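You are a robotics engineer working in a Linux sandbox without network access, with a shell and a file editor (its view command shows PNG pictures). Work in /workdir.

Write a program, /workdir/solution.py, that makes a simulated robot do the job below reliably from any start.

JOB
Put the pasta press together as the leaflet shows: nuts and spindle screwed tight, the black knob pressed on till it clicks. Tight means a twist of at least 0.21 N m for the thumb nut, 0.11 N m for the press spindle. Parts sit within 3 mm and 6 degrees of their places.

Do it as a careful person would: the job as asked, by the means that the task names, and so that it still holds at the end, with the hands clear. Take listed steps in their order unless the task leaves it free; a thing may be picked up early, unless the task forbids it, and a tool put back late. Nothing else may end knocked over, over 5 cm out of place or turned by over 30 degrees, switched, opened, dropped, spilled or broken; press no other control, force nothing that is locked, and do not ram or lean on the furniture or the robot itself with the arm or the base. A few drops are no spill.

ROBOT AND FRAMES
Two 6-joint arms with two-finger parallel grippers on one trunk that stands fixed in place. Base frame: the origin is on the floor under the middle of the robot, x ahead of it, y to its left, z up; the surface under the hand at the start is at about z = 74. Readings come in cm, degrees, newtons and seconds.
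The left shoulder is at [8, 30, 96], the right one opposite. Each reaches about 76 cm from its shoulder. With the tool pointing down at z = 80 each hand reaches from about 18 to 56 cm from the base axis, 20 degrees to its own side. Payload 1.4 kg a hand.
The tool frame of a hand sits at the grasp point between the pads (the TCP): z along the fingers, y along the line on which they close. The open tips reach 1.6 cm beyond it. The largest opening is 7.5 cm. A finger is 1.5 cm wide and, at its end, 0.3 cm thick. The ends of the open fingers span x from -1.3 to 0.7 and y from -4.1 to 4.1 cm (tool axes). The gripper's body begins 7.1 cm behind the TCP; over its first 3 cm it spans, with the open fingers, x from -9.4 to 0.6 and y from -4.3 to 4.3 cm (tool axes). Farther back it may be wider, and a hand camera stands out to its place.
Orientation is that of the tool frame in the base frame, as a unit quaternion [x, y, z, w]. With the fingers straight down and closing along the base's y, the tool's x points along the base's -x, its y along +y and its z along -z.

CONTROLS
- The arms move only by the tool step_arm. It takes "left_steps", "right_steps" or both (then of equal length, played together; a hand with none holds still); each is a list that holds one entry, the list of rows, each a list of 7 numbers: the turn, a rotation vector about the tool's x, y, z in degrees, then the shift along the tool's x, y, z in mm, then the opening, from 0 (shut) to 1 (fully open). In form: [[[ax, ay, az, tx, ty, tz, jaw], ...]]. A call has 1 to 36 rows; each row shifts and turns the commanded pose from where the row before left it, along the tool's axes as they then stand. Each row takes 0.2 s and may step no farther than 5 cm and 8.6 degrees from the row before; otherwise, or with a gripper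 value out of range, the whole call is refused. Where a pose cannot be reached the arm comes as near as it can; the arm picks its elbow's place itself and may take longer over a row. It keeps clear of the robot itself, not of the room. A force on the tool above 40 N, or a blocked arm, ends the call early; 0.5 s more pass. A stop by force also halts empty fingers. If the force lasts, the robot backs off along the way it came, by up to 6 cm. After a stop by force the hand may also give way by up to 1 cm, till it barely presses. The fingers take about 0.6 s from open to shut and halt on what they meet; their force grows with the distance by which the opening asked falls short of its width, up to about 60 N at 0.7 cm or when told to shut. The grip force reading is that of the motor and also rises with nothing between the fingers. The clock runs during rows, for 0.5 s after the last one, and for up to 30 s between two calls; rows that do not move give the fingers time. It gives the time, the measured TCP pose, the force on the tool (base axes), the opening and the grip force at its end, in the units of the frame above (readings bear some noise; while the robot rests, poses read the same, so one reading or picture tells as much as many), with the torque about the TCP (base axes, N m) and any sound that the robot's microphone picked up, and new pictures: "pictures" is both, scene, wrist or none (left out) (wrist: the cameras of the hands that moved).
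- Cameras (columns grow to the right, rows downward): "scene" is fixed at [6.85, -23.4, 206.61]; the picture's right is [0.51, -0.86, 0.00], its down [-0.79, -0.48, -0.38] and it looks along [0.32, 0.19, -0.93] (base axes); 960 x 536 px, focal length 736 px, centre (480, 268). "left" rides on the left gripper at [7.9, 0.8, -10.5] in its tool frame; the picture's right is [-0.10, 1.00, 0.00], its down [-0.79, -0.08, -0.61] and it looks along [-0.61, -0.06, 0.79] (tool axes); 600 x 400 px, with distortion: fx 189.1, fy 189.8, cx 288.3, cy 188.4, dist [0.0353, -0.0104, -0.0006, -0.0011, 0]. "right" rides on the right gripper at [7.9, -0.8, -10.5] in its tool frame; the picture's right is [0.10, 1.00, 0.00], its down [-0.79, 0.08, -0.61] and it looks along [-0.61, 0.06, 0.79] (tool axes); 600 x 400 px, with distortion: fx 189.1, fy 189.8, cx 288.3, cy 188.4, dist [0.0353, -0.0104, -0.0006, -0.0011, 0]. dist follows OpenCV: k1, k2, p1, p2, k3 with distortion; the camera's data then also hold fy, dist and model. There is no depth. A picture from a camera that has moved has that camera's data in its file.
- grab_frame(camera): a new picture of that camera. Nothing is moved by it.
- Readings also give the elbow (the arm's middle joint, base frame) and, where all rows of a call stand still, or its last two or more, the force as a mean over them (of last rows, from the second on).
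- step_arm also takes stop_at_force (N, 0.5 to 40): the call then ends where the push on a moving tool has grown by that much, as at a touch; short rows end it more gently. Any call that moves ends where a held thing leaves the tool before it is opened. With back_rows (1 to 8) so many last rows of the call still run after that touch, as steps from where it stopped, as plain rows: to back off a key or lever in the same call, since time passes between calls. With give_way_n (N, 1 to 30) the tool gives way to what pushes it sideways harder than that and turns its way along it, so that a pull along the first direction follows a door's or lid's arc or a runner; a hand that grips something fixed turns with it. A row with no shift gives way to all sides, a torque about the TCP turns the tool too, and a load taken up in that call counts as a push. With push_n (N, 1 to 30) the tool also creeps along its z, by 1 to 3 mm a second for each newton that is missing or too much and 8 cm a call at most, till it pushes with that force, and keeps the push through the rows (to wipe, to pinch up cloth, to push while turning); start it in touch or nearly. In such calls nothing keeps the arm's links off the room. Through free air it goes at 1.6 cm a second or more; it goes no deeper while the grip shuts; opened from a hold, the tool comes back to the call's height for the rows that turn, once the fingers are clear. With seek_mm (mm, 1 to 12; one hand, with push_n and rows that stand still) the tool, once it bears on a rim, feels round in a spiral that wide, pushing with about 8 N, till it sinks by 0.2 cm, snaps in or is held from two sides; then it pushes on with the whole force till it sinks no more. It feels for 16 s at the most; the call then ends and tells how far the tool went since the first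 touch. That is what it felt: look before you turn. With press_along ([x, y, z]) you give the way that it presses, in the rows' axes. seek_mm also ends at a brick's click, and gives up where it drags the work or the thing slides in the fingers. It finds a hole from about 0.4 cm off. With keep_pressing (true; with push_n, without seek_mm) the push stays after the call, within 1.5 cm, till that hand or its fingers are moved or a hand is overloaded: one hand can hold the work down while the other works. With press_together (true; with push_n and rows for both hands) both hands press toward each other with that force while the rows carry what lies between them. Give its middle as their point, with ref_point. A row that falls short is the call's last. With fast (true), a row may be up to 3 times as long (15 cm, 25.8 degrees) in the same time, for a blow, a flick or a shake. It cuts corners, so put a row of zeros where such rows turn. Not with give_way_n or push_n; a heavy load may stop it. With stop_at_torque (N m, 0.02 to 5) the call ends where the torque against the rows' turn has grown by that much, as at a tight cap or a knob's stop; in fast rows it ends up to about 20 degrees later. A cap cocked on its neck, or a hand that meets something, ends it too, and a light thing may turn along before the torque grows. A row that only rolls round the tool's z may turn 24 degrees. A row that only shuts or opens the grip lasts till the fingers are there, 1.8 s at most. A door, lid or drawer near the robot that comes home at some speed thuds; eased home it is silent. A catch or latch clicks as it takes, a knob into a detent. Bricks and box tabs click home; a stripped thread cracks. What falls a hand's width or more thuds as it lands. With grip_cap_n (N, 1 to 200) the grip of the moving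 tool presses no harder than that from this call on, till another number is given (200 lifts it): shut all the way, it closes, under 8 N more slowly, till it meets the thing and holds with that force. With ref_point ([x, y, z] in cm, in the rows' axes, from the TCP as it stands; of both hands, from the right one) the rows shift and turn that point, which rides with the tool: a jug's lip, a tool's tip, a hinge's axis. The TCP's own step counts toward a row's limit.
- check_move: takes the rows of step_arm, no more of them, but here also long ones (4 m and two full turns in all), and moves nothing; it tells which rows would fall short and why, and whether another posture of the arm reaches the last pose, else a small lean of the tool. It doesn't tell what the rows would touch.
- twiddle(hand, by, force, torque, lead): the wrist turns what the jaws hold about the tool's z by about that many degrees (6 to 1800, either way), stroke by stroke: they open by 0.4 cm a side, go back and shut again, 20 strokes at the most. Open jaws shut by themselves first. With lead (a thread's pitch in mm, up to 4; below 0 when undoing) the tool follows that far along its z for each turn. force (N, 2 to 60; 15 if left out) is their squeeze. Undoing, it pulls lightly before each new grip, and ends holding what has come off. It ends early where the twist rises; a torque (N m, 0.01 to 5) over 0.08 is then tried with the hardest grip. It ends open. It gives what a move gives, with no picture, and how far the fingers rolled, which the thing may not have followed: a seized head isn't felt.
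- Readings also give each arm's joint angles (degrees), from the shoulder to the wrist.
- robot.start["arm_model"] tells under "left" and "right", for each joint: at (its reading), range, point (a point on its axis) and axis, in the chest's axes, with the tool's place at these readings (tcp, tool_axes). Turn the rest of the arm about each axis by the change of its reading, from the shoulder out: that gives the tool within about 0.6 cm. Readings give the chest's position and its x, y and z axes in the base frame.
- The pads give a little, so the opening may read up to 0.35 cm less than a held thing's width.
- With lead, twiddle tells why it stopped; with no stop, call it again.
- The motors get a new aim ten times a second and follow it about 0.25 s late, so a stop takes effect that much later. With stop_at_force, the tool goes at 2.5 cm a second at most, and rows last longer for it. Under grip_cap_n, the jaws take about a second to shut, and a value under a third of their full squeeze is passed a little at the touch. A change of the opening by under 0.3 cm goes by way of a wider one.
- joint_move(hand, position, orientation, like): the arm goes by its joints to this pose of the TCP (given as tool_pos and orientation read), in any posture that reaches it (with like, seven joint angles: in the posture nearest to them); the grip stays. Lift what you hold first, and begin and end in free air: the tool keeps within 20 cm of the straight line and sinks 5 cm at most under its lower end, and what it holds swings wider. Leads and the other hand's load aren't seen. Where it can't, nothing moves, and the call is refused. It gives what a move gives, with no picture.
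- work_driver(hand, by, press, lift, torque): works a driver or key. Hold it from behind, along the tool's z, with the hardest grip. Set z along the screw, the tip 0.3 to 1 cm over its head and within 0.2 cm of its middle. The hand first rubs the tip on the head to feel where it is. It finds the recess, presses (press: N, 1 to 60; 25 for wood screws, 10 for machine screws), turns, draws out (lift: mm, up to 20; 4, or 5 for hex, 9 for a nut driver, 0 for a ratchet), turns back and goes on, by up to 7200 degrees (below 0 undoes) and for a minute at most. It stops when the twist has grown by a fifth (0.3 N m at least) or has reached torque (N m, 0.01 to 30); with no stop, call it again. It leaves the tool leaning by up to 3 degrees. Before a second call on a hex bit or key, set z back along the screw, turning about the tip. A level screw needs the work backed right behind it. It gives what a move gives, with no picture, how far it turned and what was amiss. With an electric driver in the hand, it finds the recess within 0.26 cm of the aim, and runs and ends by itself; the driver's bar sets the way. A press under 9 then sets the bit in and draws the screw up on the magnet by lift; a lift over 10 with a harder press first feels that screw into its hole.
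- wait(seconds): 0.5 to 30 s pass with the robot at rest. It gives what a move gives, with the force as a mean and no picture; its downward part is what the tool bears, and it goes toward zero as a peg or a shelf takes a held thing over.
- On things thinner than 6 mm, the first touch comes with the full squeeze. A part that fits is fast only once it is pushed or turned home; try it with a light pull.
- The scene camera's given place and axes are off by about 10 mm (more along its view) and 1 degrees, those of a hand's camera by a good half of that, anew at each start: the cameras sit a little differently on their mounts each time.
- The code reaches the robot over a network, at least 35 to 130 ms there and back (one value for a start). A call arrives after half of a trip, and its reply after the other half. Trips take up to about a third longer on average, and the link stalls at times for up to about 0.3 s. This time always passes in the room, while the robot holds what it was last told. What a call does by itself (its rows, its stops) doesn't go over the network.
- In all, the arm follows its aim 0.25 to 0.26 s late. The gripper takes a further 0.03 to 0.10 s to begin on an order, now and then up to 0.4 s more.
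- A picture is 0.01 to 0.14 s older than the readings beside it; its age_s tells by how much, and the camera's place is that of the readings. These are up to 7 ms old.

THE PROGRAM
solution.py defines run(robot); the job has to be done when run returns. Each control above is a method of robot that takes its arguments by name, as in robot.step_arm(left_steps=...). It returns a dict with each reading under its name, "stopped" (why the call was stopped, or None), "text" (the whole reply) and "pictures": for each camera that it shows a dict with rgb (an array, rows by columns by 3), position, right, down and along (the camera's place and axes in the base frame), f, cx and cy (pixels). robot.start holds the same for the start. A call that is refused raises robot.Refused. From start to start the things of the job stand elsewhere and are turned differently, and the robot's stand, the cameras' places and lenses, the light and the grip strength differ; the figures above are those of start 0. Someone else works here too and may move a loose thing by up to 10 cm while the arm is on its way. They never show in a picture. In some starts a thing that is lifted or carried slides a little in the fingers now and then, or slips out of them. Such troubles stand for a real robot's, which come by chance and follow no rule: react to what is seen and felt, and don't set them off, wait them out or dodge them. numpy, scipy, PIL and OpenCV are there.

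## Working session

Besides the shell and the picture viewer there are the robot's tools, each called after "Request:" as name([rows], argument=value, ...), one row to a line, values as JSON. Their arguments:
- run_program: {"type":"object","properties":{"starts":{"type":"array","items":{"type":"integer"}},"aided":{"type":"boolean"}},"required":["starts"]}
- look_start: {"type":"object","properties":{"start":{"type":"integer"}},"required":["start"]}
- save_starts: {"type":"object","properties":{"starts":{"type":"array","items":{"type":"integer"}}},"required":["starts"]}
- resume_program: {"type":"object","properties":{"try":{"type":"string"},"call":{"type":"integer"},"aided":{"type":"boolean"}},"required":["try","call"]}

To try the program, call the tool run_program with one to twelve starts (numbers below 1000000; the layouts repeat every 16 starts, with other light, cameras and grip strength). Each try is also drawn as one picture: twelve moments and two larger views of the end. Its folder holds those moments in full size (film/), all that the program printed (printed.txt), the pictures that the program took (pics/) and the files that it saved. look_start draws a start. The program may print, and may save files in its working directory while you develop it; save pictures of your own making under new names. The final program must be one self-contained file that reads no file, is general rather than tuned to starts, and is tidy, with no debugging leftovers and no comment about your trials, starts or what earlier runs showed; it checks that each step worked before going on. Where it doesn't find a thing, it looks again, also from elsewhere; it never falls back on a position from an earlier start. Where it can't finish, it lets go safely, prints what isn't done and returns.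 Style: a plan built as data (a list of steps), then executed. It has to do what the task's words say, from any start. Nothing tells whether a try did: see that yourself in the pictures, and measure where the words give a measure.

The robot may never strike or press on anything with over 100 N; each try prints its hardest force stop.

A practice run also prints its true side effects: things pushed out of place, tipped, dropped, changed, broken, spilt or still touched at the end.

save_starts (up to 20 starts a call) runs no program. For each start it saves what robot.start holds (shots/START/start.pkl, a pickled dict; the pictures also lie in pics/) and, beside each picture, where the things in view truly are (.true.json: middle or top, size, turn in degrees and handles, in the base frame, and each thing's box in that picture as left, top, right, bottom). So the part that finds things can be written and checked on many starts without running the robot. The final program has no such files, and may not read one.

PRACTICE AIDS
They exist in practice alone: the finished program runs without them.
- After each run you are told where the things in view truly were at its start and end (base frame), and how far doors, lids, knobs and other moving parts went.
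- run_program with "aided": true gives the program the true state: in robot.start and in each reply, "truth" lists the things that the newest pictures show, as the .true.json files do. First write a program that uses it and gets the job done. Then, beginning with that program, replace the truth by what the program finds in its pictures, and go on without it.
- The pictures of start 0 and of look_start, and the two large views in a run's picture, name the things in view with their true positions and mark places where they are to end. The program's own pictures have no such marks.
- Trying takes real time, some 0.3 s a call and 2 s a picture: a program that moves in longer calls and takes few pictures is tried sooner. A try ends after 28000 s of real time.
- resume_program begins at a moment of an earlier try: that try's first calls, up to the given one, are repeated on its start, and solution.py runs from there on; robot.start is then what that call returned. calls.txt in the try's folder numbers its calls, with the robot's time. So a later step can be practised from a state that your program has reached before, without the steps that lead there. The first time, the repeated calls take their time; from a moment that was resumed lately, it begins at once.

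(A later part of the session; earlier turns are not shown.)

```bash
cd /workdir && sed -n 331,600p src/j_tasks.py; cat src/k_run.py
```

```text
    def put_down(self, pose):
        """Set the part down as a tool pose would have it, had it not slid in the fingers."""
        self.hands.travel(self.hand, shifted(pose, 4 * UP))
        for up in (1.5, -0.15):
            self.eyes.look(self.hand)
            self.glide(shifted(pose @ self.as_taken @ inv(self.thing.local), up * UP), pace=0.25, quiver=0.4)
        self.release(self.way_out(pose))

    def abandon(self):
        """Leave the part in its place if it has entered there, else put it back where it was taken from."""
        if self.thing.parent is None:
            return
        if self.over_its_place() and self.height < self.spec.entry - 0.3:
            self.release()
        else:
            self.draw_out()
            self.put_down(self.origin)


class LayIn(SetDown):
    """The posts leave the hand room only if it leans further than the table allows, so the die goes in near edge first."""
    TIP, MOST_TILT, MOST_OFFSET = 10, 5.0, 0.38

    def attitude(self, turned_by):
        return tool_pose(np.zeros(3), self.heading, self.way.lean + self.TIP)[:3, :3]

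    def lower(self):
        """With its near edge drawn against the rim, the die's far edge clears the rim as it drops."""
        self.offset = np.array([-0.3, 0.0, 0.0])
        self.glide(self.carrying_pose(self.height), pace=0.12)
        super().lower()


class DropIn(SetDown):
    """Lets the piston sink into the barrel, in whose shade its top shows as a lighter grey disc."""
    FROM_ABOVE, SLACK = (True,), 0.8

    def seen_seated(self, views, guesses):
        view = min(views, key=lambda view: np.linalg.norm(view.camera[:2, 3]))
        middles = square(0.2, 0.05)[:, None] + self.spot(self.spec.seat + self.grip.top)
        ring = np.array([turn("z", a)[:, 0] for a in range(0, 360, 15)])
        disc, round_it = (sample(view.picture.rgb + 1, view.picture.project(apply(inv(view.camera), middles + radius * ring)))
                          for radius in self.grip.width / 2 + np.array([-0.2, 0.2]))
        note("  disc", np.median(disc.sum(2) / round_it.sum(2), axis=1).max(), np.median(disc[..., 0] / disc[..., 2]))  # dev
        if np.median(disc.sum(2) / round_it.sum(2), axis=1).max() > 1.12 and np.median(disc[..., 0] / disc[..., 2]) < 1.7:
            self.thing.put(guesses[0], 0, 0)
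            return True
        find_among(self.world, views, self.thing, [pose for pose in guesses if pose[2, 3] + self.grip.top > self.spec.entry])
        return False


class SlideOn(SetDown):
    """Slides the yoke over the posts. One that lies on its edge or its back is first stood on end."""
    EDGE = Grip(2.5, 2.15, 3.6)

    @property
    def grip(self):
        return self.EDGE if abs(self.thing.pose[2, 0]) > 0.7 else super().grip

    def holds(self, lean):
        lie = resting("yoke", 0, -90 * np.sign(self.thing.pose[2, 0]) if self.grip is self.EDGE else 180 * self.upside_down())
        return [inv(lie) @ pinch_pose(self.grip.height * UP, heading, lean) for heading in (-90, 90)]

    def halfway_rests(self):
        return [(0, 90)] + [(90, 90)] * (not self.upright())

    def placing_headings(self, bearing):
        return [] if self.grip is self.EDGE or self.upside_down() else [-90, 90]

    def attitude(self, turned_by):
        R = super().attitude(turned_by)
        return turn("z", -wrap(azimuth(R @ self.thing.local[:3, 0]), 180)) @ R


class KeyOn(SetDown):
    """Sets the wheel on the spindle, turned so that the hexagon takes it. One on its back is first tipped over by its rim."""
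    HEXAGON_TOP, PLAY, RIM = 21.35, 9.5, Grip(1.9, 1.0, 2.3)

    @property
    def grip(self):
        return self.RIM if self.upside_down() else super().grip

    def gape(self):
        return self.RIM.width + 0.8 if self.upside_down() else super().gape()

    def holds(self, lean):
        if not self.upside_down():
            return super().holds(lean)
        between_spokes = pinch_pose((4.2, 0.4 * np.sign(lean), self.RIM.height), 90, lean)
        return [inv(resting("wheel", gap, 180)) @ between_spokes for gap in range(30, 360, 60)]

    def halfway_rests(self):
        return [(70, 0), (75, 0)] if self.upside_down() else super().halfway_rests()

    def way_out(self, tool):
        return -7 * tool[:3, 2]

    def placing_headings(self, bearing):
        return [] if self.upside_down() else [bearing + 35]

    def work_poses(self):
        return [self.carrying_pose(z, by) for by in (0, -40, -80) for z in (self.spec.stop, self.spec.entry + 3)]

    def lower(self):
        for by in range(0, -71, -5):
            self.glide(self.carrying_pose(self.HEXAGON_TOP + 0.2, min(by + 5, 0)), self.carrying_pose(self.HEXAGON_TOP + 0.2, by), pace=0.18, quiver=0.4)
            self.trim()
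            self.glide(self.carrying_pose(self.HEXAGON_TOP - 0.7, by), pace=0.12, push=1.5, quiver=0.4)
            note("  key", by, self.thing.pose[:3, 3])  # dev
            if self.height < self.HEXAGON_TOP - 0.45:
                break
        else:
            raise Trouble("the wheel does not slip over the hexagon")
        self.heading += by
        self.offset = np.zeros(3)
        try:
            super().lower()
            self.centre()
        finally:
            self.heading -= by

    def centre(self):
        """Turn on till the hexagon's flanks bear, and back to the middle of the play."""
        for by in range(-2, -21, -2):
            self.glide(self.carrying_pose(self.spec.stop, by), pace=0.25)
            dev_key(self, by)  # dev
            if self.twist_felt() > 0.25:
                break
        self.glide(self.carrying_pose(self.spec.stop, wrap(heading_of(self.arm.tool.pose) - self.heading) + self.PLAY), pace=0.25)


class PressOn(SetDown):
    """Presses the knob on till it clicks."""

    def pick(self):
        super().pick()
        self.hands.heard = ""

    def lower(self):
        for push in (3, 6, 10, 14, 18):
            self.trim()
            self.glide(self.carrying_pose(self.spec.stop), pace=0.18, push=push, quiver=0.4)
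            if push >= 10 and re.search("snap|click", self.hands.heard):
                return
        raise Trouble("the knob does not click")


class RunDown(Task):
    """Turns a part down its thread, stroke by stroke, till it meets its seat."""
    LEAN, STROKE, MARGIN = 40, 120, 0.17
    BRISK, SLOW, NIBBLE = Swing(STROKE + 5, 0.6, 0.7), Swing(35, 0.15, 0.45), Swing(4.5, 0.3, 1.0)
    firm = 0

    def do(self):
        self.hand, self.firm = self.spec.hand, 0
        first, last = self.sweep()
        self.approach(first, last)
        for count in range(50):
            if not self.settle(self.holding_pose(first), within=0.25):
                self.settle(self.holding_pose(first), within=0.25)
            self.shut()
            try:
                self.stroke(last)
            finally:
                self.glide(self.arm.tool.pose)
                self.hands.set_jaw(self.hand, self.grip.width + 1.2)
            self.glide(*map(self.holding_pose, np.linspace(first + wrap(heading_of(self.arm.tool.pose) - first), first, 12)))
            if count % 3 == 0 or self.finished():
                self.watch()
            if self.finished():
                self.glide(self.holding_pose(first, 3))
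                return
            self.glide(self.holding_pose(first), pace=0.2)
        raise Trouble(f"the {self.part} does not come to its seat")

    def turn_left(self):
        """The degrees that the part has yet to turn, going by its height."""
        return (self.height - self.spec.seat) / self.spec.pitch * 360

    def finished(self):
        return self.firm >= 2 or self.turn_left() < 45

    def holding_pose(self, heading, up=0.0):
        return pinch_pose(self.thing.pose[:3, 3] + (self.spec.hold + up) * UP, heading, self.LEAN) @ frame(p=(0, 0, 0.2))

    def sweep(self):
        """The headings between which the hand can swing round the part."""
        space = Space(self.world, self.arm, self.grip.width + 1.2, [self.thing], [])

        def end(way):
            heading = self.arm.bearing(self.spot(0))
            for _ in range(self.STROKE // 10):
                poses = [self.holding_pose(heading + 5 * way, up) for up in (self.spec.seat - self.height, 0, 3)]
                if any(joint_margin(self.arm.joints_for(pose)) < 4 or space.clearance(pose) < -0.1 for pose in poses):
                    break
                heading += 5 * way
            return heading

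        note("  sweep", end(1), end(-1))  # dev
        return end(1), end(-1)

    def approach(self, first, last):
        work = [self.holding_pose(heading, up) for heading in np.linspace(first, last, 6) for up in (0, 3)]
        self.eyes.observe(OTHER[self.hand], self.spot(POST_TOP), self.thing.kind, work)
        self.hands.jaw[self.hand] = self.grip.width + 1.6
        self.hands.travel(self.hand, self.holding_pose(first, 3))
        for up in (1, 0):
            self.watch()
            self.glide(self.holding_pose(first, up), pace=0.3)

    def watch(self):
        """See that the part has come as far down the thread as its turns say."""
        if agreement(self.thing, *(view.support for view in self.look())) < 0.4:
            note("  LOOSENED")  # dev
            self.thing.loosen(0, (0.05, 0.05, 0.3))
            self.look()

    def swing(self, grasp, degrees, manner):
        """Carry the part, gripped in the given pose, further clockwise round its axis. Returns whether it stopped early."""
        axis, pitch, start = frame(p=self.thing.pose[:3, 3]), self.spec.pitch, self.arm.tool.pose
        angles = wrap(heading_of(grasp) - heading_of(start)) + np.linspace(0, degrees, 2 + int(abs(degrees) / 10))[1:]
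        poses = [axis @ frame(turn("z", -a), -pitch * a / 360 * UP) @ inv(axis) @ grasp for a in angles]
        stopped = self.glide(*poses, pace=manner.pace, push=1.0, stop_at_torque=manner.stop)
        turns = wrap(heading_of(start) - heading_of(self.arm.tool.pose)) / 360
        self.thing.local = shifted(self.thing.local, -pitch * turns * UP)
        if self.arm.opening < self.grip.width - 0.6:
            raise Trouble(f"the fingers came off the {self.part}")
        return stopped is not None

    def stroke(self, last):
        """Turn briskly well above the seat, slowly near it, and in nibbles once the part resists."""
        grasp, drag, resists = self.arm.tool.pose, self.hands.drag[self.hand], self.firm > 0
        felt = []  # dev
        for _ in range(50):
            left, free = wrap(heading_of(self.arm.tool.pose) - last), self.turn_left() - 90
            if self.finished() or left < self.NIBBLE.degrees:
                break
            manner = self.NIBBLE if resists else self.BRISK if free > self.SLOW.degrees else self.SLOW
            resists |= self.swing(grasp, min(manner.degrees, left, max(free, self.SLOW.degrees)), manner)
            felt.append("BSN"[[self.BRISK, self.SLOW, self.NIBBLE].index(manner)] + "%.2f" % self.twist_felt())  # dev
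            if self.twist_felt() - np.median(drag) > self.spec.twist + self.MARGIN:
                self.firm, resists = self.firm + 1, True
            elif manner is self.BRISK:
                drag.append(self.twist_felt())
        note("  stroke", round(self.turn_left()), np.median(drag), *felt)  # dev
        if self.firm >= 2 and self.turn_left() > 540:
            self.swing(grasp, wrap(heading_of(self.arm.tool.pose) - heading_of(grasp)), self.BRISK)
            raise Trouble(f"the {self.part} binds above its seat")


class Tighten(RunDown):
    """Turns a part down its thread till the twist on its seat has twice been well above what is asked."""

    def finished(self):
        return self.firm >= 2
from j_tasks import *  # build:drop

# Heights are those of a part's foot above the table: where it meets its place, where it is let go, and where it rests.
Place = namedtuple("Place", "y entry stop seat")
Thread = namedtuple("Thread", "hand y hold seat pitch twist")
Step = namedtuple("Step", "words task part spec", defaults=[None, None])

LEFT_POST = Thread("left", POST_Y, hold=1.4, seat=15.97, pitch=0.125, twist=0.21)
RIGHT_POST = Thread("right", -POST_Y, hold=1.4, seat=15.97, pitch=0.125, twist=0.21)
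BUSH = Thread("right", 0, hold=6.6, seat=11.38, pitch=0.2, twist=0.11)

# The yoke rocks on the barrel, so neither nut is tightened before both are down.
PLAN = [
    Step("find the base and the parts", Survey),
    Step("lay the die in the base", LayIn, "die", Place(0, entry=6.25, stop=5.35, seat=4.97)),
    Step("stand the barrel over the die", SetDown, "barrel", Place(0, entry=6.95, stop=5.65, seat=5.7)),
    Step("put the piston in the barrel", DropIn, "piston", Place(0, entry=14.15, stop=10.8, seat=7.0)),
    Step("slide the yoke over the posts", SlideOn, "yoke", Place(0, entry=POST_TOP, stop=14.15, seat=14.2)),
    Step("set the left nut on its post", SetDown, "left nut", Place(POST_Y, entry=POST_TOP, stop=16.6, seat=16.73)),
    Step("run the left nut down", RunDown, "left nut", LEFT_POST),
    Step("set the right nut on its post", SetDown, "right nut", Place(-POST_Y, entry=POST_TOP, stop=16.6, seat=16.73)),
    Step("tighten the right nut", Tighten, "right nut", RIGHT_POST),
    Step("tighten the left nut", Tighten, "left nut", LEFT_POST),
    Step("try the right nut again", Tighten, "right nut", RIGHT_POST),
    Step("set the spindle in the yoke", SetDown, "spindle", Place(0, entry=16.35, stop=12.5, seat=12.58)),
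    Step("tighten the spindle", Tighten, "spindle", BUSH),
    Step("put the wheel on the spindle", KeyOn, "wheel", Place(0, entry=22.4, stop=18.9, seat=19.0)),
    Step("press the knob on", PressOn, "knob", Place(0, entry=22.4, stop=21.3, seat=21.4)),
    Step("take the hands away", StandClear),
]
THINGS = ["base", "leaflet", "yoke", "wheel", "die", "piston", "barrel", "spindle", "stand", "knob", "left nut", "right nut"]
ATTEMPTS = 10


def accomplish(task, words):
    for _ in range(ATTEMPTS):
        try:
            task.do()
            return True
        except Trouble as trouble:
            print(f"Trouble in the step '{words}': {trouble}.")
            note("TROUBLE", trouble)  # dev
    return False


def run(robot):
    eyes = Eyes(Hands(robot, World(THINGS)))
    for index, step in enumerate(PLAN):
        task = step.task(eyes, step)
        if not accomplish(task, step.words):
            for retreat in (task.abandon, StandClear(eyes, step).do):
                with suppress(Trouble):
                    retreat()
            print("Not done: " + "; ".join(later.words for later in PLAN[index:]) + ".")
            return
    print("The pasta press is put together.")
```

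```bash
cd /workdir && cat src/x_dev.py src/x_run.py tmp/dev.sh tmp/fallen2.py tmp/fk.sh tmp/lg.sh tmp/ev.sh; cat build.py
```

```text
import pickle, time
np.set_printoptions(precision=2, suppress=True, linewidth=220)
CALLS = open('calls.pkl', 'wb')
KEEP = False
LOG = open('log.txt', 'w')
def note(*a):
    print(*[round(float(x), 2) if isinstance(x, float) else x for x in a], file=LOG, flush=True)
def overlay(w, v, name, k=2, extra=()):
    b, l = w.scene(v.arm); pic = v.picture
    o = Outline(pic, v.arm.camera.pose, b, range(len(l))); off, q = o.match(pic, np.full(len(o.body), 1.0))
    im = cv2.resize(np.clip(pic.rgb, 0, 255).astype(np.uint8)[..., ::-1], None, fx=k, fy=k, interpolation=cv2.INTER_CUBIC).copy()
    for i, p in enumerate(o.pixel):
        c = (0, 255, 0) if (q[i] > 0.1 and abs(off[i]) < 1) else (255, 255, 0) if q[i] > 0.1 else (255, 0, 255)
        cv2.circle(im, tuple(int(x) for x in ((p + .5) * k - .5) * 16), 8, c, -1, cv2.LINE_AA, 4)
    cv2.imwrite(name + '.jpg', im[::-1, ::-1], [cv2.IMWRITE_JPEG_QUALITY, 92])
TRUE = {'die': 'pasta die', 'barrel': 'press barrel', 'piston': 'press piston', 'yoke': 'press yoke', 'wheel': 'hand wheel', 'nut': 'thumb nut', 'spindle': 'press spindle', 'knob': 'spindle knob'}
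class Spy:
    def __init__(self, robot, n=0):
        self.r, self.n, self.start, self.Refused = robot, n, robot.start, robot.Refused
    def __getattr__(self, name):
        def call(**kw):
            self.n += 1
            r = getattr(self.r, name)(**kw)
            pickle.dump((self.n, kw, {k: v for k, v in r.items() if k != 'pictures'}), CALLS); CALLS.flush()
            extra = [l for l in r['text'].split('\n') if not l.startswith(('time_s', 'left_', 'right_', 'chest', 'left joints', 'right joints', 'stops so far'))]
            opts = {k: v for k, v in kw.items() if not k.endswith('_steps') and k not in ('pictures', 'press_along')}
            if (extra and 'pictures' not in kw) or r['stopped'] or 'heard' in r['text']:
                h = 'left' if 'left_steps' in kw else 'right'
                note(f'  #{self.n}', opts, '|'.join(extra)[:400], 'F', r[h + '_contact_force'], 'M', r[h + '_ft_torque'], 'op', r[h + '_opening'])
            return r
        return call
def dev_look(job, views):
    n = job.hands.robot.n; th = job.world.things.get(getattr(job, 'part', None))
    for v in views: overlay(job.world, v, f'o{n:04d}{v.arm.hand[0]}')
    if KEEP: dev_pack(None);pickle.dump((job.world,{v.arm.hand:job.hands.reply['pictures'][v.arm.hand] for v in views},job.hands.reply.get('truth')),open(f'v{n:04d}.pkl','wb'))
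    if th is None: return
    P = th.pose
    T = [(np.r_[np.subtract(t['centre'][:2], (50, -5 * round(job.world.trunk.pose[1, 3] / 5 + 50 * job.world.trunk.pose[1, 0] / 5))), t['foot_top_z'][0] - 74], t['tilt'], t['yaw']) for t in job.hands.reply.get('truth', []) if t['name'] == TRUE[th.kind]]
    t = min(T, key=lambda t: np.linalg.norm(t[0] - P[:3, 3])) if T else ()
    note(f'  #{n} look', th.kind, P[:3, 3], np.degrees(P[:2, 2]).round(1), round(azimuth(P[:3, 0])) if th.kind in TURN_PERIOD else '', *['%d/%d' % v.support.get(th, (0, 0)) for v in views], 'base', *['%d/%d' % v.support[job.world.things['base']] for v in views], 'true', *t)
def save(job, name):
    r, v = job.hands.robot, job.hands.views
    job.hands.robot = None; job.hands.views = None
    pickle.dump((r.n, dev_pack(job)), open(name + '.pkl', 'wb')); job.hands.robot = r; job.hands.views = v
    note('SAVED', name, 'call', r.n, 't', job.hands.reply['time_s'])
def dev_pack(job):
    import sys, types
    m = sys.modules.setdefault(Eyes.__module__, types.ModuleType(Eyes.__module__))
    for k, c in list(globals().items()):
        if isinstance(c, type): setattr(m, k, c)
    return job
def load(robot, path, lost=0):
    dev_pack(None)
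    n, job = pickle.load(open('/workdir/runs/' + path + '.pkl', 'rb'))
    for t in job.world.things.values(): vars(t).setdefault('missed_at', [])
    job.hands.robot = Spy(robot, n); job.hands.take(robot.start); job.hands.views = {}
    if lost: dev_lost(job, lost); job.hands.robot.n = 1000
    job.hands.snap(*SIDE)
    return job
def dev_key(task, by):
    tw = task.twist_felt()
    note('  play', by, tw, heading_of(task.arm.tool.pose), [(t['name'], t['yaw']) for t in task.hands.reply.get('truth', []) if t['name'] in ('hand wheel', 'press spindle')])
def dev_run(eyes, first=0, last=99, topple={}, skip=()):
    for index, step in list(enumerate(PLAN))[first:last]:
        if index in skip: continue
        if index in topple:
            with suppress(Trouble): dev_topple(eyes, index, topple[index], int(eyes.hands.reply['time_s']))
        task = step.task(eyes, step); note('==', index, step.words)
        eyes.part = step.part
        ok = accomplish(task, step.words)
        save(eyes, f's{index + 1}' if ok else 'failed')
        if not ok:
            for retreat in (task.abandon, StandClear(eyes, step).do):
                with suppress(Trouble):
                    retreat()
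            print('FAILED', step.words); return
    print('done')
def dev_lost(eyes, index, sync=True):
    t = eyes.world.things[PLAN[index].part]; t.put(t.pose, 0, 0); t.known, t.disturbed = False, True
    for h, arm in eyes.world.arms.items() if sync else (): eyes.hands.command[h] = arm.read; eyes.hands.jaw[h] = arm.opening
    return eyes
def dev_topple(eyes, index, tilt=70, seed=0):
    task = PLAN[index].task(eyes, PLAN[index]); eyes.part = task.part; note('== topple', task.part); eyes.search(); task.pick()
    space = Space(eyes.world, task.arm, task.gape(), [task.thing], []); rng = np.random.default_rng(seed)
    spot = space.free_spot() if task.thing.kind in ('spindle', 'barrel') else task.origin[:3, 3] * [1, 1, 0]
    for up in range(0, 24):
        if up == 12: spot = space.free_spot()
        up %= 12
        for az in rng.uniform(-180, 180, 12):
            cost, place = space.easiest(task.pinches(shifted(resting(task.thing.kind, az, tilt), spot + up * UP), task.way.lean), 2)
            if cost < 4: break
        if cost < 4: break
    note('  topple at', up, az, spot)
    if place is None: task.abandon(); return eyes
    eyes.hands.travel(task.hand, shifted(place, 3 * UP)); task.glide(place); eyes.hands.gripped[task.hand] = 0
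    eyes.hands.set_jaw(task.hand, task.gape()); dev_lost(eyes, index, False); task.glide(shifted(place, 8 * UP))
    return eyes
def dev_drops(counts, near=0.5):
    global ATTEMPTS
    ATTEMPTS = 7
    carry = SetDown.carry
    def dropping(self):
        if counts.get(self.part, 0) <= 0 or self.over_its_place(): return carry(self)
        counts[self.part] -= 1; rng = np.random.default_rng(int(100 * self.hands.reply['time_s']))
        self.offset = np.zeros(3); goal = self.carrying_pose(self.spec.entry + 1.7 + rng.uniform(0, 3))
        goal = shifted(goal, (self.arm.tool.pose[:3, 3] - goal[:3, 3]) * [1, 1, 0] * rng.uniform(0.05, near) + np.r_[rng.normal(0, 1, 2), 0])
        self.hands.travel(self.hand, goal); note('DROP', self.part, self.thing.pose[:3, 3])
        self.hands.gripped[self.hand] = 0; self.hands.set_jaw(self.hand, self.arm.opening + 0.8)
        t = self.thing; t.put(t.pose, 0, 0); t.known = False
        self.hands.set_jaw(self.hand, 0.0); raise Trouble('dropped by the harness')
    SetDown.carry = dropping
def run(robot):
    dev_run(Eyes(Hands(Spy(robot), World(THINGS))))
#!/bin/bash
cd /workdir; python build.py src/x_dev.py src/x_run.py; sed -i "s/print(f\"Trouble in the step '{words}': {trouble}.\")/pass/" solution.py; date
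import sys,copy
ARG=sys.argv[1:]; sys.argv=sys.argv[:2]+sys.argv[4:]
__name__='x'; exec(open('/workdir/tmp/fake.py').read())
def examine(self,t):
    if t.kind=='wheel': t.put(frame(p=t.pose[:3,3]*[1,1,0]),0,0)
Eyes.examine=examine
msgs=[]; m.print=lambda s:msgs.append(s.split(': ')[-1][-22:])
cw=SetDown.choose_way
def choose(s):
    w=cw(s); msgs.append((w.hand[0],w.lean,round(float(w.cost),1))); return w
SetDown.choose_way=choose
rng=np.random.default_rng(int(ARG[2]))
CASES={'die':[180],'yoke':[180,90,30],'wheel':[180,180]}
for S in map(int,ARG[0].split(',')):
    f,e=make(S)
    for i,step in list(enumerate(PLAN))[1:-2]:
        kind=e.world.things[step.part].kind if step.part else None
        if not issubclass(step.task,SetDown): continue
        for tilt in CASES.get(kind,[]) if kind in ARG[1] else ():
            e2=copy.deepcopy(e); t=e2.world.things[step.part]; t0=time.time()
            pts=Space(e2.world,e2.world.arms['left'],0,[t]).points
            while True:
                p=np.r_[rng.uniform(-20,12),rng.uniform(-20,20),0]; az=rng.uniform(-180,180)
                P=shifted(resting(kind,az,tilt),p)
                if e2.world.gap(t,P)>1.0: break
            t.put(P,0,0); msgs.clear(); task=step.task(e2,step); m.ATTEMPTS=4; ok=accomplish(task,step.words)
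            print(S,kind,p[:2].round(),round(az),tilt,'OK' if ok else 'FAIL',round(time.time()-t0),[x for x in msgs if 'turned first' not in x and 'in sight' not in x],flush=True)
        accomplish(step.task(e,step),step.words)
#!/bin/bash
cd /workdir; export OMP_NUM_THREADS=1; (timeout 560 python tmp/fake.py 0,1,2,3,4,5,6,7 v > tmp/f0.txt 2>&1 &  timeout 560 python tmp/fake.py 8,9,10,11,12,13,14,15 v > tmp/f1.txt 2>&1; wait); grep -h -E "calls|FAIL|RAISE|Error|LIMIT" tmp/f0.txt tmp/f1.txt | uniq | cut -c1-150 | head -40
#!/bin/bash
d=/workdir/runs/$1; [ -d $d ] || d=$(ls -d /workdir/runs/$1* | head -1)
grep -v "^  lean\|settle\|stop_at_torque': 0.[0-9]*}  F" $d/log.txt | sed 's/ base [0-9/ ]*/ /;s/the torque grew.*measured one//;s/(array//;s/np.int64\|np.float64//g;s/  */ /g' | uniq | cut -c1-200
#!/bin/bash
tmp/lg.sh $1 | grep "DROP\|TROUBLE\|examined\|stopped\|$2" | grep -v "harness\|stop_at_torque" | uniq -c | sed 's/^ *1 //;s/^ *//;s/TROUBLE/T/' | cut -c1-130
"""python build.py [extra.py ...]: joins src/[a-w]_*.py (and the extras) into solution.py"""
import glob,sys,re
files=sorted(glob.glob('src/[a-w]_*.py'))+sys.argv[1:]
dev=len(sys.argv)>1
imports,body=[],[]
for f in files:
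    lines=[]
    for l in open(f).read().split('\n'):
        if l.endswith('# build:drop') or (l.endswith('# dev') and not dev): continue
        if re.match(r'(import|from) \w',l):
            if l not in imports: imports.append(l)
            continue
        lines.append(l)
    body.append('\n'.join(lines).strip('\n'))
head=open('src/header.txt').read() if glob.glob('src/header.txt') else ''
open('solution.py','w').write(head+'\n'.join(sorted(imports,key=lambda l:(l.split()[1].split('.')[0] in('cv2','numpy','scipy'),l.startswith('from'),l)))+'\n\n'+'\n\n\n'.join(body)+'\n')
compile(open('solution.py').read(),'solution.py','exec')
```

```bash
cd /workdir && cat tmp/ex2.py tmp/bench3.py tmp/off.py tmp/mo.py tmp/sub.py tmp/exl.py; ls runs | tail -30; ls runs/039_start0 | head -60
```

```text
exec(open('/workdir/tmp/off.py').read())
import re
m.note=lambda *a:None
def truth(r): return [(np.array(t['centre'])-[50,-5,74],t['tilt']) for t in r.get('truth',[]) if t['name']=='thumb nut']
rng=np.random.default_rng(0)
for run in sys.argv[1:]:
    run,most=run.split(':'); most=int(most); C=calls(run); full=open(f'/workdir/runs/{run}/log.txt').read(); L=full.split('== 5 ')[1]
    groups=[[int(x) for x in re.findall(r'#(\d+) look nut.*\n  merits',part)] for part in L.split('  examined')]
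    for ns in [g for g in groups if len(g)==2][:most]:
        saves=[(int(n),s) for s,n in re.findall(r'SAVED (s\d+) call (\d+)',full) if int(n)<ns[0]]
        w=J(run+'/'+saves[-1][1]).world; t=w.things['left nut' if saves[-1][1]=='s5' else 'right nut']; t.known=True; t.disturbed=True
        p,tilt=min(truth(C[ns[0]][1]),key=lambda e:np.linalg.norm(e[0]-[0,8,2]))
        t.put(shifted(resting('nut',0,180-tilt),np.r_[p[:2]+rng.normal(0,.15,2),1.35]),0,0)
        poses=rests_nearby(w,t); merits=np.zeros(len(poses)); print(run,ns,p,tilt,len(poses))
        for n in ns:
            t.known=False; v=view_at(w,run,n,'left' if 'left_steps' in C[n][0] else 'right',C); w.fit(v); t.known=True; t0=time.time()
            for k,p in enumerate(poses): t.put_on_table(p); merits[k]+=merit(w,[v],t)
            t.put_on_table(poses[merits.argmax()]); ok=w.fit(v,need=t,least=.5)
            print('   ',round(time.time()-t0),[(round(merits[k],2),round(np.degrees(np.arccos(poses[k][2,2]))),round(apply(poses[k],MIDDLE['nut'])[2],1)) for k in np.argsort(-merits)[:4]],ok,'%d/%d'%v.support[t],flush=True)
__name__='x'
exec(open('/workdir/tmp/bench.py').read().replace("if __name__=='__main__'","if 0"))
ims=[]
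def greyness(view,kind,pose,shifts):
    picture=view.picture
    o=Outline(picture,view.camera,[(SHAPES[kind],pose)],[0]); o.keep(o.outer==ROOM)
    if len(o.body)<12: return np.zeros(len(shifts))
    px=picture.project(np.float32(o.seen)+np.float32(shifts@view.camera[:3,:3])[:,None])
    return sum(np.clip(sample(picture.warm,px+k*o.normal)-sample(picture.warm,px-k*o.normal),-.3,.3).mean(1) for k in (2,4))
for run,n in EV:
    w,t,v=event(run,n); t0=time.time()
    L=np.log(cv2.GaussianBlur(v.picture.rgb,(0,0),.6)+8); v.picture.warm=np.clip(L[...,0]-L[...,2],0.2,0.9)
    mid=apply(t.pose,MIDDLE[t.kind])*[1,1,0]; sh=square(2.4,0.15); R=[]
    for P in rests(t,range(0,360,4)):
        P=shifted(P,mid); s=greyness(v,t.kind,P,sh); R.append((s.max(),shifted(P,sh[s.argmax()])))
    s,P=max(R,key=lambda r:r[0]); other=max(x for x,Q in R if (abs if t.kind=='barrel' else float)(Q[:3,2]@P[:3,2])<.9)
    im=cv2.resize(np.clip(v.picture.rgb,0,255).astype(np.uint8)[...,::-1],None,fx=2,fy=2)
    t.put(P,0,0); t.loosen_on_table(1.5,0.1); cam=v.camera; w.fit(v)
    for Q,c,col in ((P,cam,(0,0,255)),(t.pose,v.camera,(0,255,0))):
        o=Outline(v.picture,c,[(t.solids,Q)],[0])
        for p in o.pixel: cv2.circle(im,tuple(int(x) for x in p*2+.5),1,col,-1)
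    print(run,n,P[:3,2].round(1),round(s,2),round(other,2),round(agreement(t,v.support),2),round(time.time()-t0))
    ims.append(cv2.getRectSubPix(im,(390,330),tuple(map(float,o.pixel.mean(0)*2)))[::-1,::-1])
cv2.imwrite('a.png',np.vstack([np.hstack(ims[i:i+4]) for i in range(0,16,4)]))
import sys,os,pickle,types,time,subprocess
os.chdir('/workdir/tmp')
m=types.ModuleType('<run_path>');sys.modules['<run_path>']=m
src=open('/workdir/solution.py').read()
exec(compile(src,'/workdir/solution.py','exec'),m.__dict__)
m.note=lambda *a:print(*a)
globals().update({k:v for k,v in m.__dict__.items() if not k.startswith('__')})
def J(path): return pickle.load(open('/workdir/runs/'+path+'.pkl','rb'))[1]
import json,glob
def calls(run):
    f=open(f'/workdir/runs/{run}/calls.pkl','rb'); out={}
    while True:
        try: n,kw,r=pickle.load(f)
        except EOFError: return out
        out[n]=(kw,r)
def view_at(w,run,n,hand,C=None):
    C=C or calls(run); ns=[k for k,(kw,r) in C.items() if 'pictures' in kw and hand+'_steps' in kw]
    files=sorted(glob.glob(f'/workdir/runs/{run}/pics/*_{hand}.png'),key=lambda f:int(os.path.basename(f).split('_')[0]))
    f=files[len(files)-len(ns)+ns.index(n)]; d=json.load(open(f[:-3]+'json')); d['rgb']=cv2.imread(f)[...,::-1]; r=C[n][1]
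    for h,arm in w.arms.items():
        arm.follow(frame(Rotation.from_quat(r[h+'_orientation']).as_matrix(),r[h+'_tool_pos']),np.delete(r[h+'_joint angles'],2),r[h+'_opening'])
    return View(w.arms[hand],d)
"""mo.py run:name ... -> tmp/a.png montage of overlay pictures (2 per row); name may have @x,y,w crop"""
import sys,cv2,glob,numpy as np
ims=[]
for a in sys.argv[1:]:
    run,n=a.split(':'); crop=None
    if '@' in n: n,c=n.split('@'); crop=list(map(int,c.split(',')))
    f=f'/workdir/runs/{run}/'+(n if '.' in n else f'o{int(n[:-1]):04d}{n[-1]}.jpg'); im=cv2.imread(glob.glob(f)[0])
    if crop: x,y,w=crop; im=im[max(y-w//3,0):y+w//3,max(x-w//2,0):x+w//2]
    im=cv2.resize(im,(780,520),interpolation=cv2.INTER_AREA if im.shape[1]>780 else cv2.INTER_CUBIC); cv2.putText(im,a,(5,18),0,.55,(0,255,255),1); ims.append(im)
if len(ims)%2: ims.append(ims[0]*0)
cv2.imwrite('/workdir/tmp/a.png',np.vstack([np.hstack(ims[i:i+2]) for i in range(0,len(ims),2)]))
def sub(f,a,b):
    f='/workdir/src/'+f if '/' not in f else f
    s=open(f).read();assert s.count(a)==1,(f,a,s.count(a));open(f,'w').write(s.replace(a,b))

def between(f,a,b,new):
    f='/workdir/src/'+f; s=open(f).read(); i=s.index(a); j=s.index(b,i) if b else len(s); open(f,'w').write(s[:i]+new+s[j:])
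import glob,re,numpy as np,sys
for f in sorted(glob.glob('runs/%s/log.txt'%sys.argv[1])):
    L=open(f).read().split('\n'); out=[]
    for i,l in enumerate(L):
        if l.startswith('  examined'):
            v=[np.array(x.replace(',',' ').split(),float) for x in re.findall(r'\[([^\]]*)\]',l)]; s=re.findall(r'int64\((\d+)\)',l)
            t=L[i+1]; kind=t.split()[2]; n=t.split()[0]; tt=t.split('true')[-1].split(']')[-1].split()
            nxt=next((x for x in L[i+1:] if x.startswith(('TROUBLE','SAVED'))),'')
            nxt='ok' if 'SAVED' in nxt or 'turned first' in nxt or 'harness' in nxt or 'slipped' in nxt else nxt[-18:]
            out.append(f"{n} {kind} {l.split()[1][0]} {np.degrees(np.arccos(v[1][2])):.0f}/{tt[0] if tt else '?'} {int(s[0])/max(int(s[1]),1) if s else 0:.2f} {nxt}")
    if out: print(f.split('/')[1],' | '.join(out))
036_start14
036_start4
036_start7
037_start4
038_start10
039_start0
039_start11
039_start12
039_start15
039_start17
039_start2
039_start20
039_start3
039_start5
039_start6
039_start8
039_start9
040_start76
040_start77
040_start78
040_start79
040_start80
040_start81
040_start82
040_start83
040_start84
040_start85
040_start86
040_start87
b
calls.pkl
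calls.txt
failed.pkl
film
film.png
log.txt
o0013l.jpg
o0015l.jpg
o0017l.jpg
o0019l.jpg
o0022l.jpg
o0031l.jpg
o0031r.jpg
o0034l.jpg
o0034r.jpg
o0037l.jpg
o0037r.jpg
o0040l.jpg
o0044l.jpg
o0046l.jpg
o0048l.jpg
o0050l.jpg
o0054l.jpg
o0058l.jpg
o0058r.jpg
o0061l.jpg
o0061r.jpg
o0065l.jpg
o0065r.jpg
o0067l.jpg
o0067r.jpg
o0070l.jpg
o0070r.jpg
o0074l.jpg
o0074r.jpg
o0079l.jpg
o0081l.jpg
o0083l.jpg
o0085l.jpg
o0089l.jpg
o0093l.jpg
o0093r.jpg
o0097l.jpg
o0097r.jpg
o0100l.jpg
o0100r.jpg
o0102l.jpg
o0102r.jpg
o0106l.jpg
o0106r.jpg
o0111l.jpg
o0113l.jpg
o0115l.jpg
o0117l.jpg
o0121l.jpg
o0130l.jpg
o0130r.jpg
o0133l.jpg
o0133r.jpg
o0136l.jpg
```

```bash
cd /workdir && cat tmp/fake.py tmp/bench.py tmp/dbg.py
```

```text
"""offline planning test: fake robot, perfect knowledge"""
import sys,json,os,traceback
os.environ['OMP_NUM_THREADS']='1'
exec(open('/workdir/tmp/off.py').read())
VERB=len(sys.argv)>2
m.note=(lambda *a:print(*a)) if VERB else (lambda *a:None)
class Fake:
    class Refused(Exception): pass
    def __init__(s,S):
        s.start=pickle.load(open(f'/workdir/shots/{S}/start.pkl','rb')); s.r={k:v for k,v in s.start.items()}; s.n=0; s.t=0
        s.T={h:frame(Rotation.from_quat(s.r[h+'_orientation']).as_matrix(),s.r[h+'_tool_pos']) for h in SIDE}; s.worst=99
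    def step_arm(s,**kw):
        s.n+=1; r=dict(s.r); r['stopped']=None; r['text']='heard: snap'
        for h in SIDE:
            for row in kw.get(h+'_steps',[[]])[0]:
                s.T[h]=s.T[h]@twist(np.r_[np.radians(row[:3]),np.array(row[3:6])/10]); s.t+=0.2
                held=s.w.held(h)
                r[h+'_opening']=max(row[6]*7.5,getattr(s,'width',0) if row[6]==0 else 0)
                q=inverse(h,s.T[h]); mg=min((q - JOINT_RANGE[:, 0]).min(), (JOINT_RANGE[:, 1] - q).min())
                s.worst=min(s.worst,mg)
                if mg<0.5 and VERB: print('  LIMIT',h,q.round(1),[f.name for f in traceback.extract_stack()[-7:-2]])
            r[h+'_tool_pos']=s.T[h][:3,3]; r[h+'_orientation']=Rotation.from_matrix(s.T[h][:3,:3]).as_quat(); r[h+'_joint angles']=np.insert(inverse(h,s.T[h]),2,0)
        s.r=r; return r
class V:
    def __init__(s,arm): s.arm=arm
    support={}
m.agreement=lambda *a:1
SetDown.seen_seated=DropIn.seen_seated=lambda *a:True
def look(self,*hands,**k):
    self.hands.robot.n+=1; self.hands.robot.pics=getattr(self.hands.robot,'pics',0)+len(hands)
    return [V(self.world.arms[h]) for h in hands]
Eyes.look=look
def search(self):
    for t in self.missing(): t.known=True
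Eyes.search=search
def shut(self):
    self.hands.robot.width=self.grip.width; self.hands.set_jaw(self.hand,0.0)
Task.shut=shut
Task.twist_felt=lambda self: 0.07+(0.5 if self.height<self.spec.seat else 0)
if VERB:
    def tinit(s,*a): Exception.__init__(s,*a); print('  RAISE',a,[(f.name,f.lineno) for f in traceback.extract_stack()[-6:-1]])
    Trouble.__init__=tinit
m.dev_key=lambda *a:None
for k in WEIGHT: WEIGHT[k]=0.0
FRICTION*=0.3
def layout(S,jitter=None):
    T={}
    for c in ('scene','left','right'):
        for t in json.load(open(f'/workdir/shots/{S}/pics/000_{c}.true.json'))['things']: T[(t['name'],tuple(t['centre']))]=t
    T=list(T.values()); names=[t['name'] for t in T]
    if 'press spindle' not in names: T.append(dict(name='press spindle',centre=[48.5,-38,80],yaw=-90,foot_top_z=[74.8,0]))
    if 'leaflet' not in names: T.append(dict(name='leaflet',centre=[77,-5,80],yaw=-90,foot_top_z=[74,0]))
    return T
def make(S,things=None):
    f=Fake(S); w=World(THINGS); f.w=w; h=Hands(f,w); f.hands=h; e=Eyes(h)
    B=np.array([50,0 if S==13 else -5,74.])
    w.trunk.local=frame(p=-B); w.things['base'].known=True
    for a in w.arms.values(): a.tied=True
    T=things or layout(S); nuts=sorted([t for t in T if t['name']=='thumb nut'],key=lambda t:-t['centre'][1])
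    for name,th in w.things.items():
        if th.kind in TRUE:
            t=nuts[name!='left nut'] if th.kind=='nut' else [t for t in T if t['name']==TRUE[th.kind]][0]
            th.put(frame(turn('z',t['yaw']+90),np.r_[t['centre'][:2],t['foot_top_z'][0]]-B),0,0); th.known=True
    st=w.things['stand']; st.known=True; st.put(frame(p=w.things['spindle'].pose[:3,3]*[1,1,0]),0,0)
    t=[t for t in T if t['name']=='leaflet'][0]; L=w.things['leaflet']; L.known=True
    L.put(frame(turn('z',t['yaw']+90),np.r_[t['centre'][:2],74]-B)@frame(p=(-9.5,0,0)),0,0)
    for hand in SIDE: h.follow(hand,[inverse(hand,station(hand,*LOOKOUTS[-1]))])
    return f,e
if __name__=='__main__':
  for S in map(int,sys.argv[1].split(',')):
    f,e=make(S); t0=time.time(); out=[]
    for i,step in list(enumerate(PLAN))[1:]:
        task=step.task(e,step); t1=time.time(); m.note('==',step.words)
        ok=accomplish(task,step.words); out.append(f'{i}:{(task.hand or "-")[0]}{time.time()-t1:.0f}')
        if not ok: print('FAILED',step.words); break
    print(S,'calls',f.n,'pics',f.pics,'robot s',round(f.t),'cpu',round(time.time()-t0),'margin',round(f.worst,1),*out,flush=True)
exec(open('/workdir/tmp/off.py').read())
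import re
m.note=lambda *a:None
EV=[('032_start1',786),('032_start1',802),('032_start5',638),('032_start5',661),('039_start2',212),('039_start20',179),('039_start20',200),('039_start6',267),('039_start6',292),('039_start6',379),
('036_start4',75),('039_start17',84),('039_start17',111),('039_start8',74),('039_start8',89),('039_start8',105)]
def event(run,n):
    C=calls(run); full=open(f'/workdir/runs/{run}/log.txt').read()
    saves=[s for s,k in re.findall(r'SAVED (s\d+) call (\d+)',full) if int(k)<n]
    w=J(run+'/'+saves[-1]).world
    l=re.search(rf'#{n} look (\w+) \[([^\]]*)\] \[([^\]]*)\]',full); kind=l[1]; p=np.array(l[2].split(),float); a=np.radians(np.array(l[3].split(),float))
    t=w.things[kind]; t.disturbed=True; t.known=False; t.missed_at=[]
    tilt=90 if np.linalg.norm(a)>.5 else 0
    t.put(frame(turn('z',azimuth(a))@turn('y',tilt),p),0,0)
    h='left' if 'left_steps' in C[n][0] else 'right'
    for k in [k for k,(kw,r) in C.items() if 'pictures' in kw and h+'_steps' in kw and n-10<k<=n]:
        v=view_at(w,run,k,h,C); w.fit(v)
    t.known=True
    return w,t,v
def stats(w,v,t):
    ch,_,sup=w.settle(v,np.zeros(len(w.cov)),()); w.nudge(ch); P=t.pose.copy()
    b,l=w.scene(v.arm); o=Outline(v.picture,v.arm.camera.pose,b,[l.index(t)]); w.nudge(ch,undo=True)
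    if len(o.body)<5: return None
    off,q=o.match(v.picture,np.full(len(o.body),1.0))
    return dict(P=P,sup=sup[t],off=off,q=q,pix=o.pixel,nrm=o.normal)
if __name__=='__main__':
  for run,n in EV[int(sys.argv[1])::2]:
    w,t,v=event(run,n); poses=rests_nearby(w,t); t0=time.time()
    if t.kind=='spindle': poses+=[P@frame(p=(0,0,d)) for P in poses if abs(P[:3,2]@t.pose[:3,2])>.99 for d in (-1.4,1.4)]
    R=[]
    for P in poses: t.put_on_table(P); R.append(stats(w,v,t))
    pickle.dump(([r for r in R if r],v.picture.rgb,v.picture.score[ROOM],v.picture.grey),open(f'b_{run}_{n}.pkl','wb')); print(run,n,len(poses),round(time.time()-t0),flush=True)
import sys,copy
sys.argv=sys.argv[:1]
__name__='x'; exec(open('/workdir/tmp/fake.py').read())
f,e=make(0); w=e.world
for n,t in w.things.items(): t.known=n in('base','leaflet','stand','wheel','knob')
def why(sp,poses):
    return [(round(heading_of(g)),round(np.degrees(np.arcsin(-g[2,0]))),round(max(-99,min(joint_margin(sp.arm.joints_for(shifted(g,u*UP))) for u in (0,2,4)))),round(float(sp.clearance(g)),2)) for g in poses]
for i,tilt,p,az in ((13,180,(-11,-14,0),169),(4,90,(0,19,0),66),(4,90,(-11,17,0),102)):
  task=PLAN[i].task(e,PLAN[i]); t=task.thing; t.put(shifted(resting(t.kind,az,tilt),p),0,0); t.known=True
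  h='right' if p[1]<0 else 'left'
  wide,narrow=(Space(w,w.arms[h],o,[t],[]) for o in (task.gape(),task.grip.width+.6)); spot=wide.free_spot()
  for lean in (-40,-30,40,45,50,55,60,65):
    print(t.kind,lean,why(wide,task.pinches(t.pose,lean)))
    for tilt,spin in task.halfway_rests()[-1:]:
        print('     ',[why(narrow,task.pinches(shifted(resting(t.kind,wide.arm.bearing(spot)+a,tilt,spin),spot),lean)) for a in (-80,80)])
  t.known=False
```

```bash
cd /workdir && tmp/dev.sh && python tmp/exl.py '03[2-9]*' | cut -c1-600
```

```text
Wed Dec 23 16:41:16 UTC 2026
032_start1 #78 barrel T 90/90 0.96 ok | #141 piston T 114/116 0.75 ok | #248 nut T 90/90 0.89 ok | #786 spindle T 90/90 0.77  seen where it was | #802 spindle T 90/90 0.69 e was out of reach
032_start12 #87 barrel T 90/90 0.92 ok | #152 piston T 114/116 0.69 ks on its way down | #444 nut F 90/90 0.93 s nowhere in sight | #457 nut F 90/90 0.83 s nowhere in sight | #470 nut F 90/90 0.92 s nowhere in sight | #483 nut F 90/90 0.83 s nowhere in sight | #496 nut F 90/90 0.88 s nowhere in sight | #509 nut F 90/90 0.96 s nowhere in sight | #522 nut F 90/90 0.89 s nowhere in sight | #537 nut T 91/90 0.63 ok | #729 nut T 90/90 0.59 ssed the right nut | #763 nut T 0/0 0.94 ok | #1098 spindle F 90/90 0.70 s nowhere in sight | #1111 spindle F 90/90 0.61 s nowhere in sight | #1124 spindle F 90/
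032_start2 #78 barrel T 90/90 0.98 ok | #148 piston T 114/116 0.78 w the measured one
032_start5 #78 barrel T 90/90 0.96 ok | #142 piston T 114/116 0.77 ok | #638 spindle T 90/90 0.78 ok | #661 spindle T 90/90 0.75 ok | #897 knob T 11/88 0.65 nob does not go in
034_start66 #169 nut F 90/151 0.49 s nowhere in sight | #182 nut F 90/151 0.49 s nowhere in sight | #195 nut F 180/151 0.49 s nowhere in sight | #208 nut F 90/151 0.48 s nowhere in sight | #223 nut F 90/151 0.04 s nowhere in sight | #238 nut F 90/151 0.08 s nowhere in sight | #251 nut F 90/151 0.47 s nowhere in sight | #266 nut F 90/151 0.05 s nowhere in sight | #279 nut F 90/151 0.48 s nowhere in sight
035_start66 #1017 nut T 156/151 0.76  seen where it was | #1037 nut T 156/151 0.80 ok | #1064 nut T 90/90 0.89 ok | #1092 nut T 180/180 1.00 ok | #1118 nut T 90/90 0.85 ok
036_start1 #174 nut F 156/0 0.42 s nowhere in sight | #189 nut F 156/0 0.49 s nowhere in sight | #219 nut T 50/0 0.69 d has no clear way | #254 nut T 24/0 0.54  seen where it was | #273 nut T 50/0 0.67  seen where it was | #294 nut F 156/0 0.40 s nowhere in sight | #309 nut T 110/0 0.52  seen where it was | #329 nut T 50/0 0.68  seen where it was | #364 nut F 156/0 0.45 s nowhere in sight | #394 nut T 24/0 0.62  take the left nut | #409 nut T 24/0 0.59  seen where it was | #428 nut F 156/0 0.40 s nowhere in sight | #458 nut T 156/0 1.00 ok | #479 nut F 90/0 0.49 ok | #494 nut T 0/0 0.96  seen 
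036_start10 #176 nut T 0/0 0.96 ok | #208 nut T 50/0 0.69 wn to the left nut | #247 nut F 156/0 0.44 s nowhere in sight | #262 nut T 110/0 0.52  take the left nut | #277 nut T 110/0 0.53  take the left nut | #292 nut T 50/0 0.67  seen where it was | #312 nut T 156/0 0.58  seen where it was | #330 nut F 156/0 0.47 s nowhere in sight | #345 nut T 50/0 0.62  seen where it was | #365 nut T 50/0 0.62 wn to the left nut | #414 nut F 90/90 0.43 s nowhere in sight | #429 nut T 90/90 0.77 ok
036_start13 #218 nut T 0/0 0.93 ok | #250 nut T 0/0 0.86 ok | #282 nut T 24/30 0.80 ok | #315 nut T 90/90 0.95 ok | #341 nut T 90/90 0.81 ok | #527 nut T 0/0 0.94 ok | #558 nut T 0/0 0.92 ok | #591 nut T 180/180 0.98 ok | #616 nut T 90/90 0.69 ok
036_start14 #175 nut T 90/90 0.92  seen where it was | #213 nut T 90/90 0.88 ok | #245 nut T 90/90 0.83 ok | #277 nut T 0/0 0.99 ok | #477 nut T 180/180 0.97 ok | #499 nut T 90/90 0.77 ok | #532 nut T 0/0 0.93 ok | #562 nut T 0/0 0.95 ok
036_start4 #75 barrel T 0/0 0.65 ok | #208 nut T 0/0 0.94 ok | #292 nut T 90/90 0.70 ok | #318 nut T 0/0 0.95 ok | #583 nut F 110/180 0.47 s nowhere in sight | #612 nut T 110/180 0.65 take the right nut | #641 nut T 180/180 0.62  seen where it was | #750 nut T 130/180 0.79 w the measured one | #835 nut T 130/180 0.51 take the right nut | #914 nut T 130/180 0.79  seen where it was | #959 nut T 110/180 0.65  seen where it was | #979 nut T 50/180 0.60 n to the right nut
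036_start7 #182 nut T 110/0 0.53  take the left nut | #251 nut F 110/0 0.47 s nowhere in sight | #280 nut T 90/0 0.63  take the left nut | #310 nut T 50/0 0.72  seen where it was | #343 nut T 50/0 0.93  seen where it was | #347 nut T 50/0 1.00  seen where it was | #367 nut F 110/0 0.07 s nowhere in sight | #396 nut T 50/0 1.00  seen where it was | #416 nut T 50/0 0.89 wn to the left nut | #450 nut T 50/0 1.00 wn to the left nut | #482 nut T 50/0 1.00 wn to the left nut
037_start4 #1018 nut T 180/180 0.96 ok | #1045 nut T 89/90 0.87 ok
038_start10 #1016 nut T 0/0 0.90 ok
039_start0 #40 die T 0/180 0.81 ok
039_start11 #104 barrel T 0/? 0.62 ok
039_start12 #221 spindle T 90/? 0.56  seen where it was
039_start17 #84 barrel T 0/0 0.67 ok | #111 barrel T 90/90 0.87 ok | #502 knob T 0/0 1.00 ok
039_start2 #212 spindle T 90/90 0.66  seen where it was
039_start20 #179 spindle T 90/90 0.61 ok | #200 spindle T 90/90 0.72 ok
039_start6 #108 piston T 114/116 0.85 ok | #129 piston T 90/90 0.82 ok | #267 spindle T 90/90 0.71 ok | #292 spindle T 90/90 0.75 ok | #356 spindle T 50/19 0.67 o take the spindle | #379 spindle T 90/90 0.61 ok
039_start8 #74 barrel T 70/90 0.60  seen where it was | #89 barrel T 130/90 0.66  seen where it was | #105 barrel T 110/90 0.64 place to look from
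039_start9 #103 piston T 0/0 0.86 ok
```

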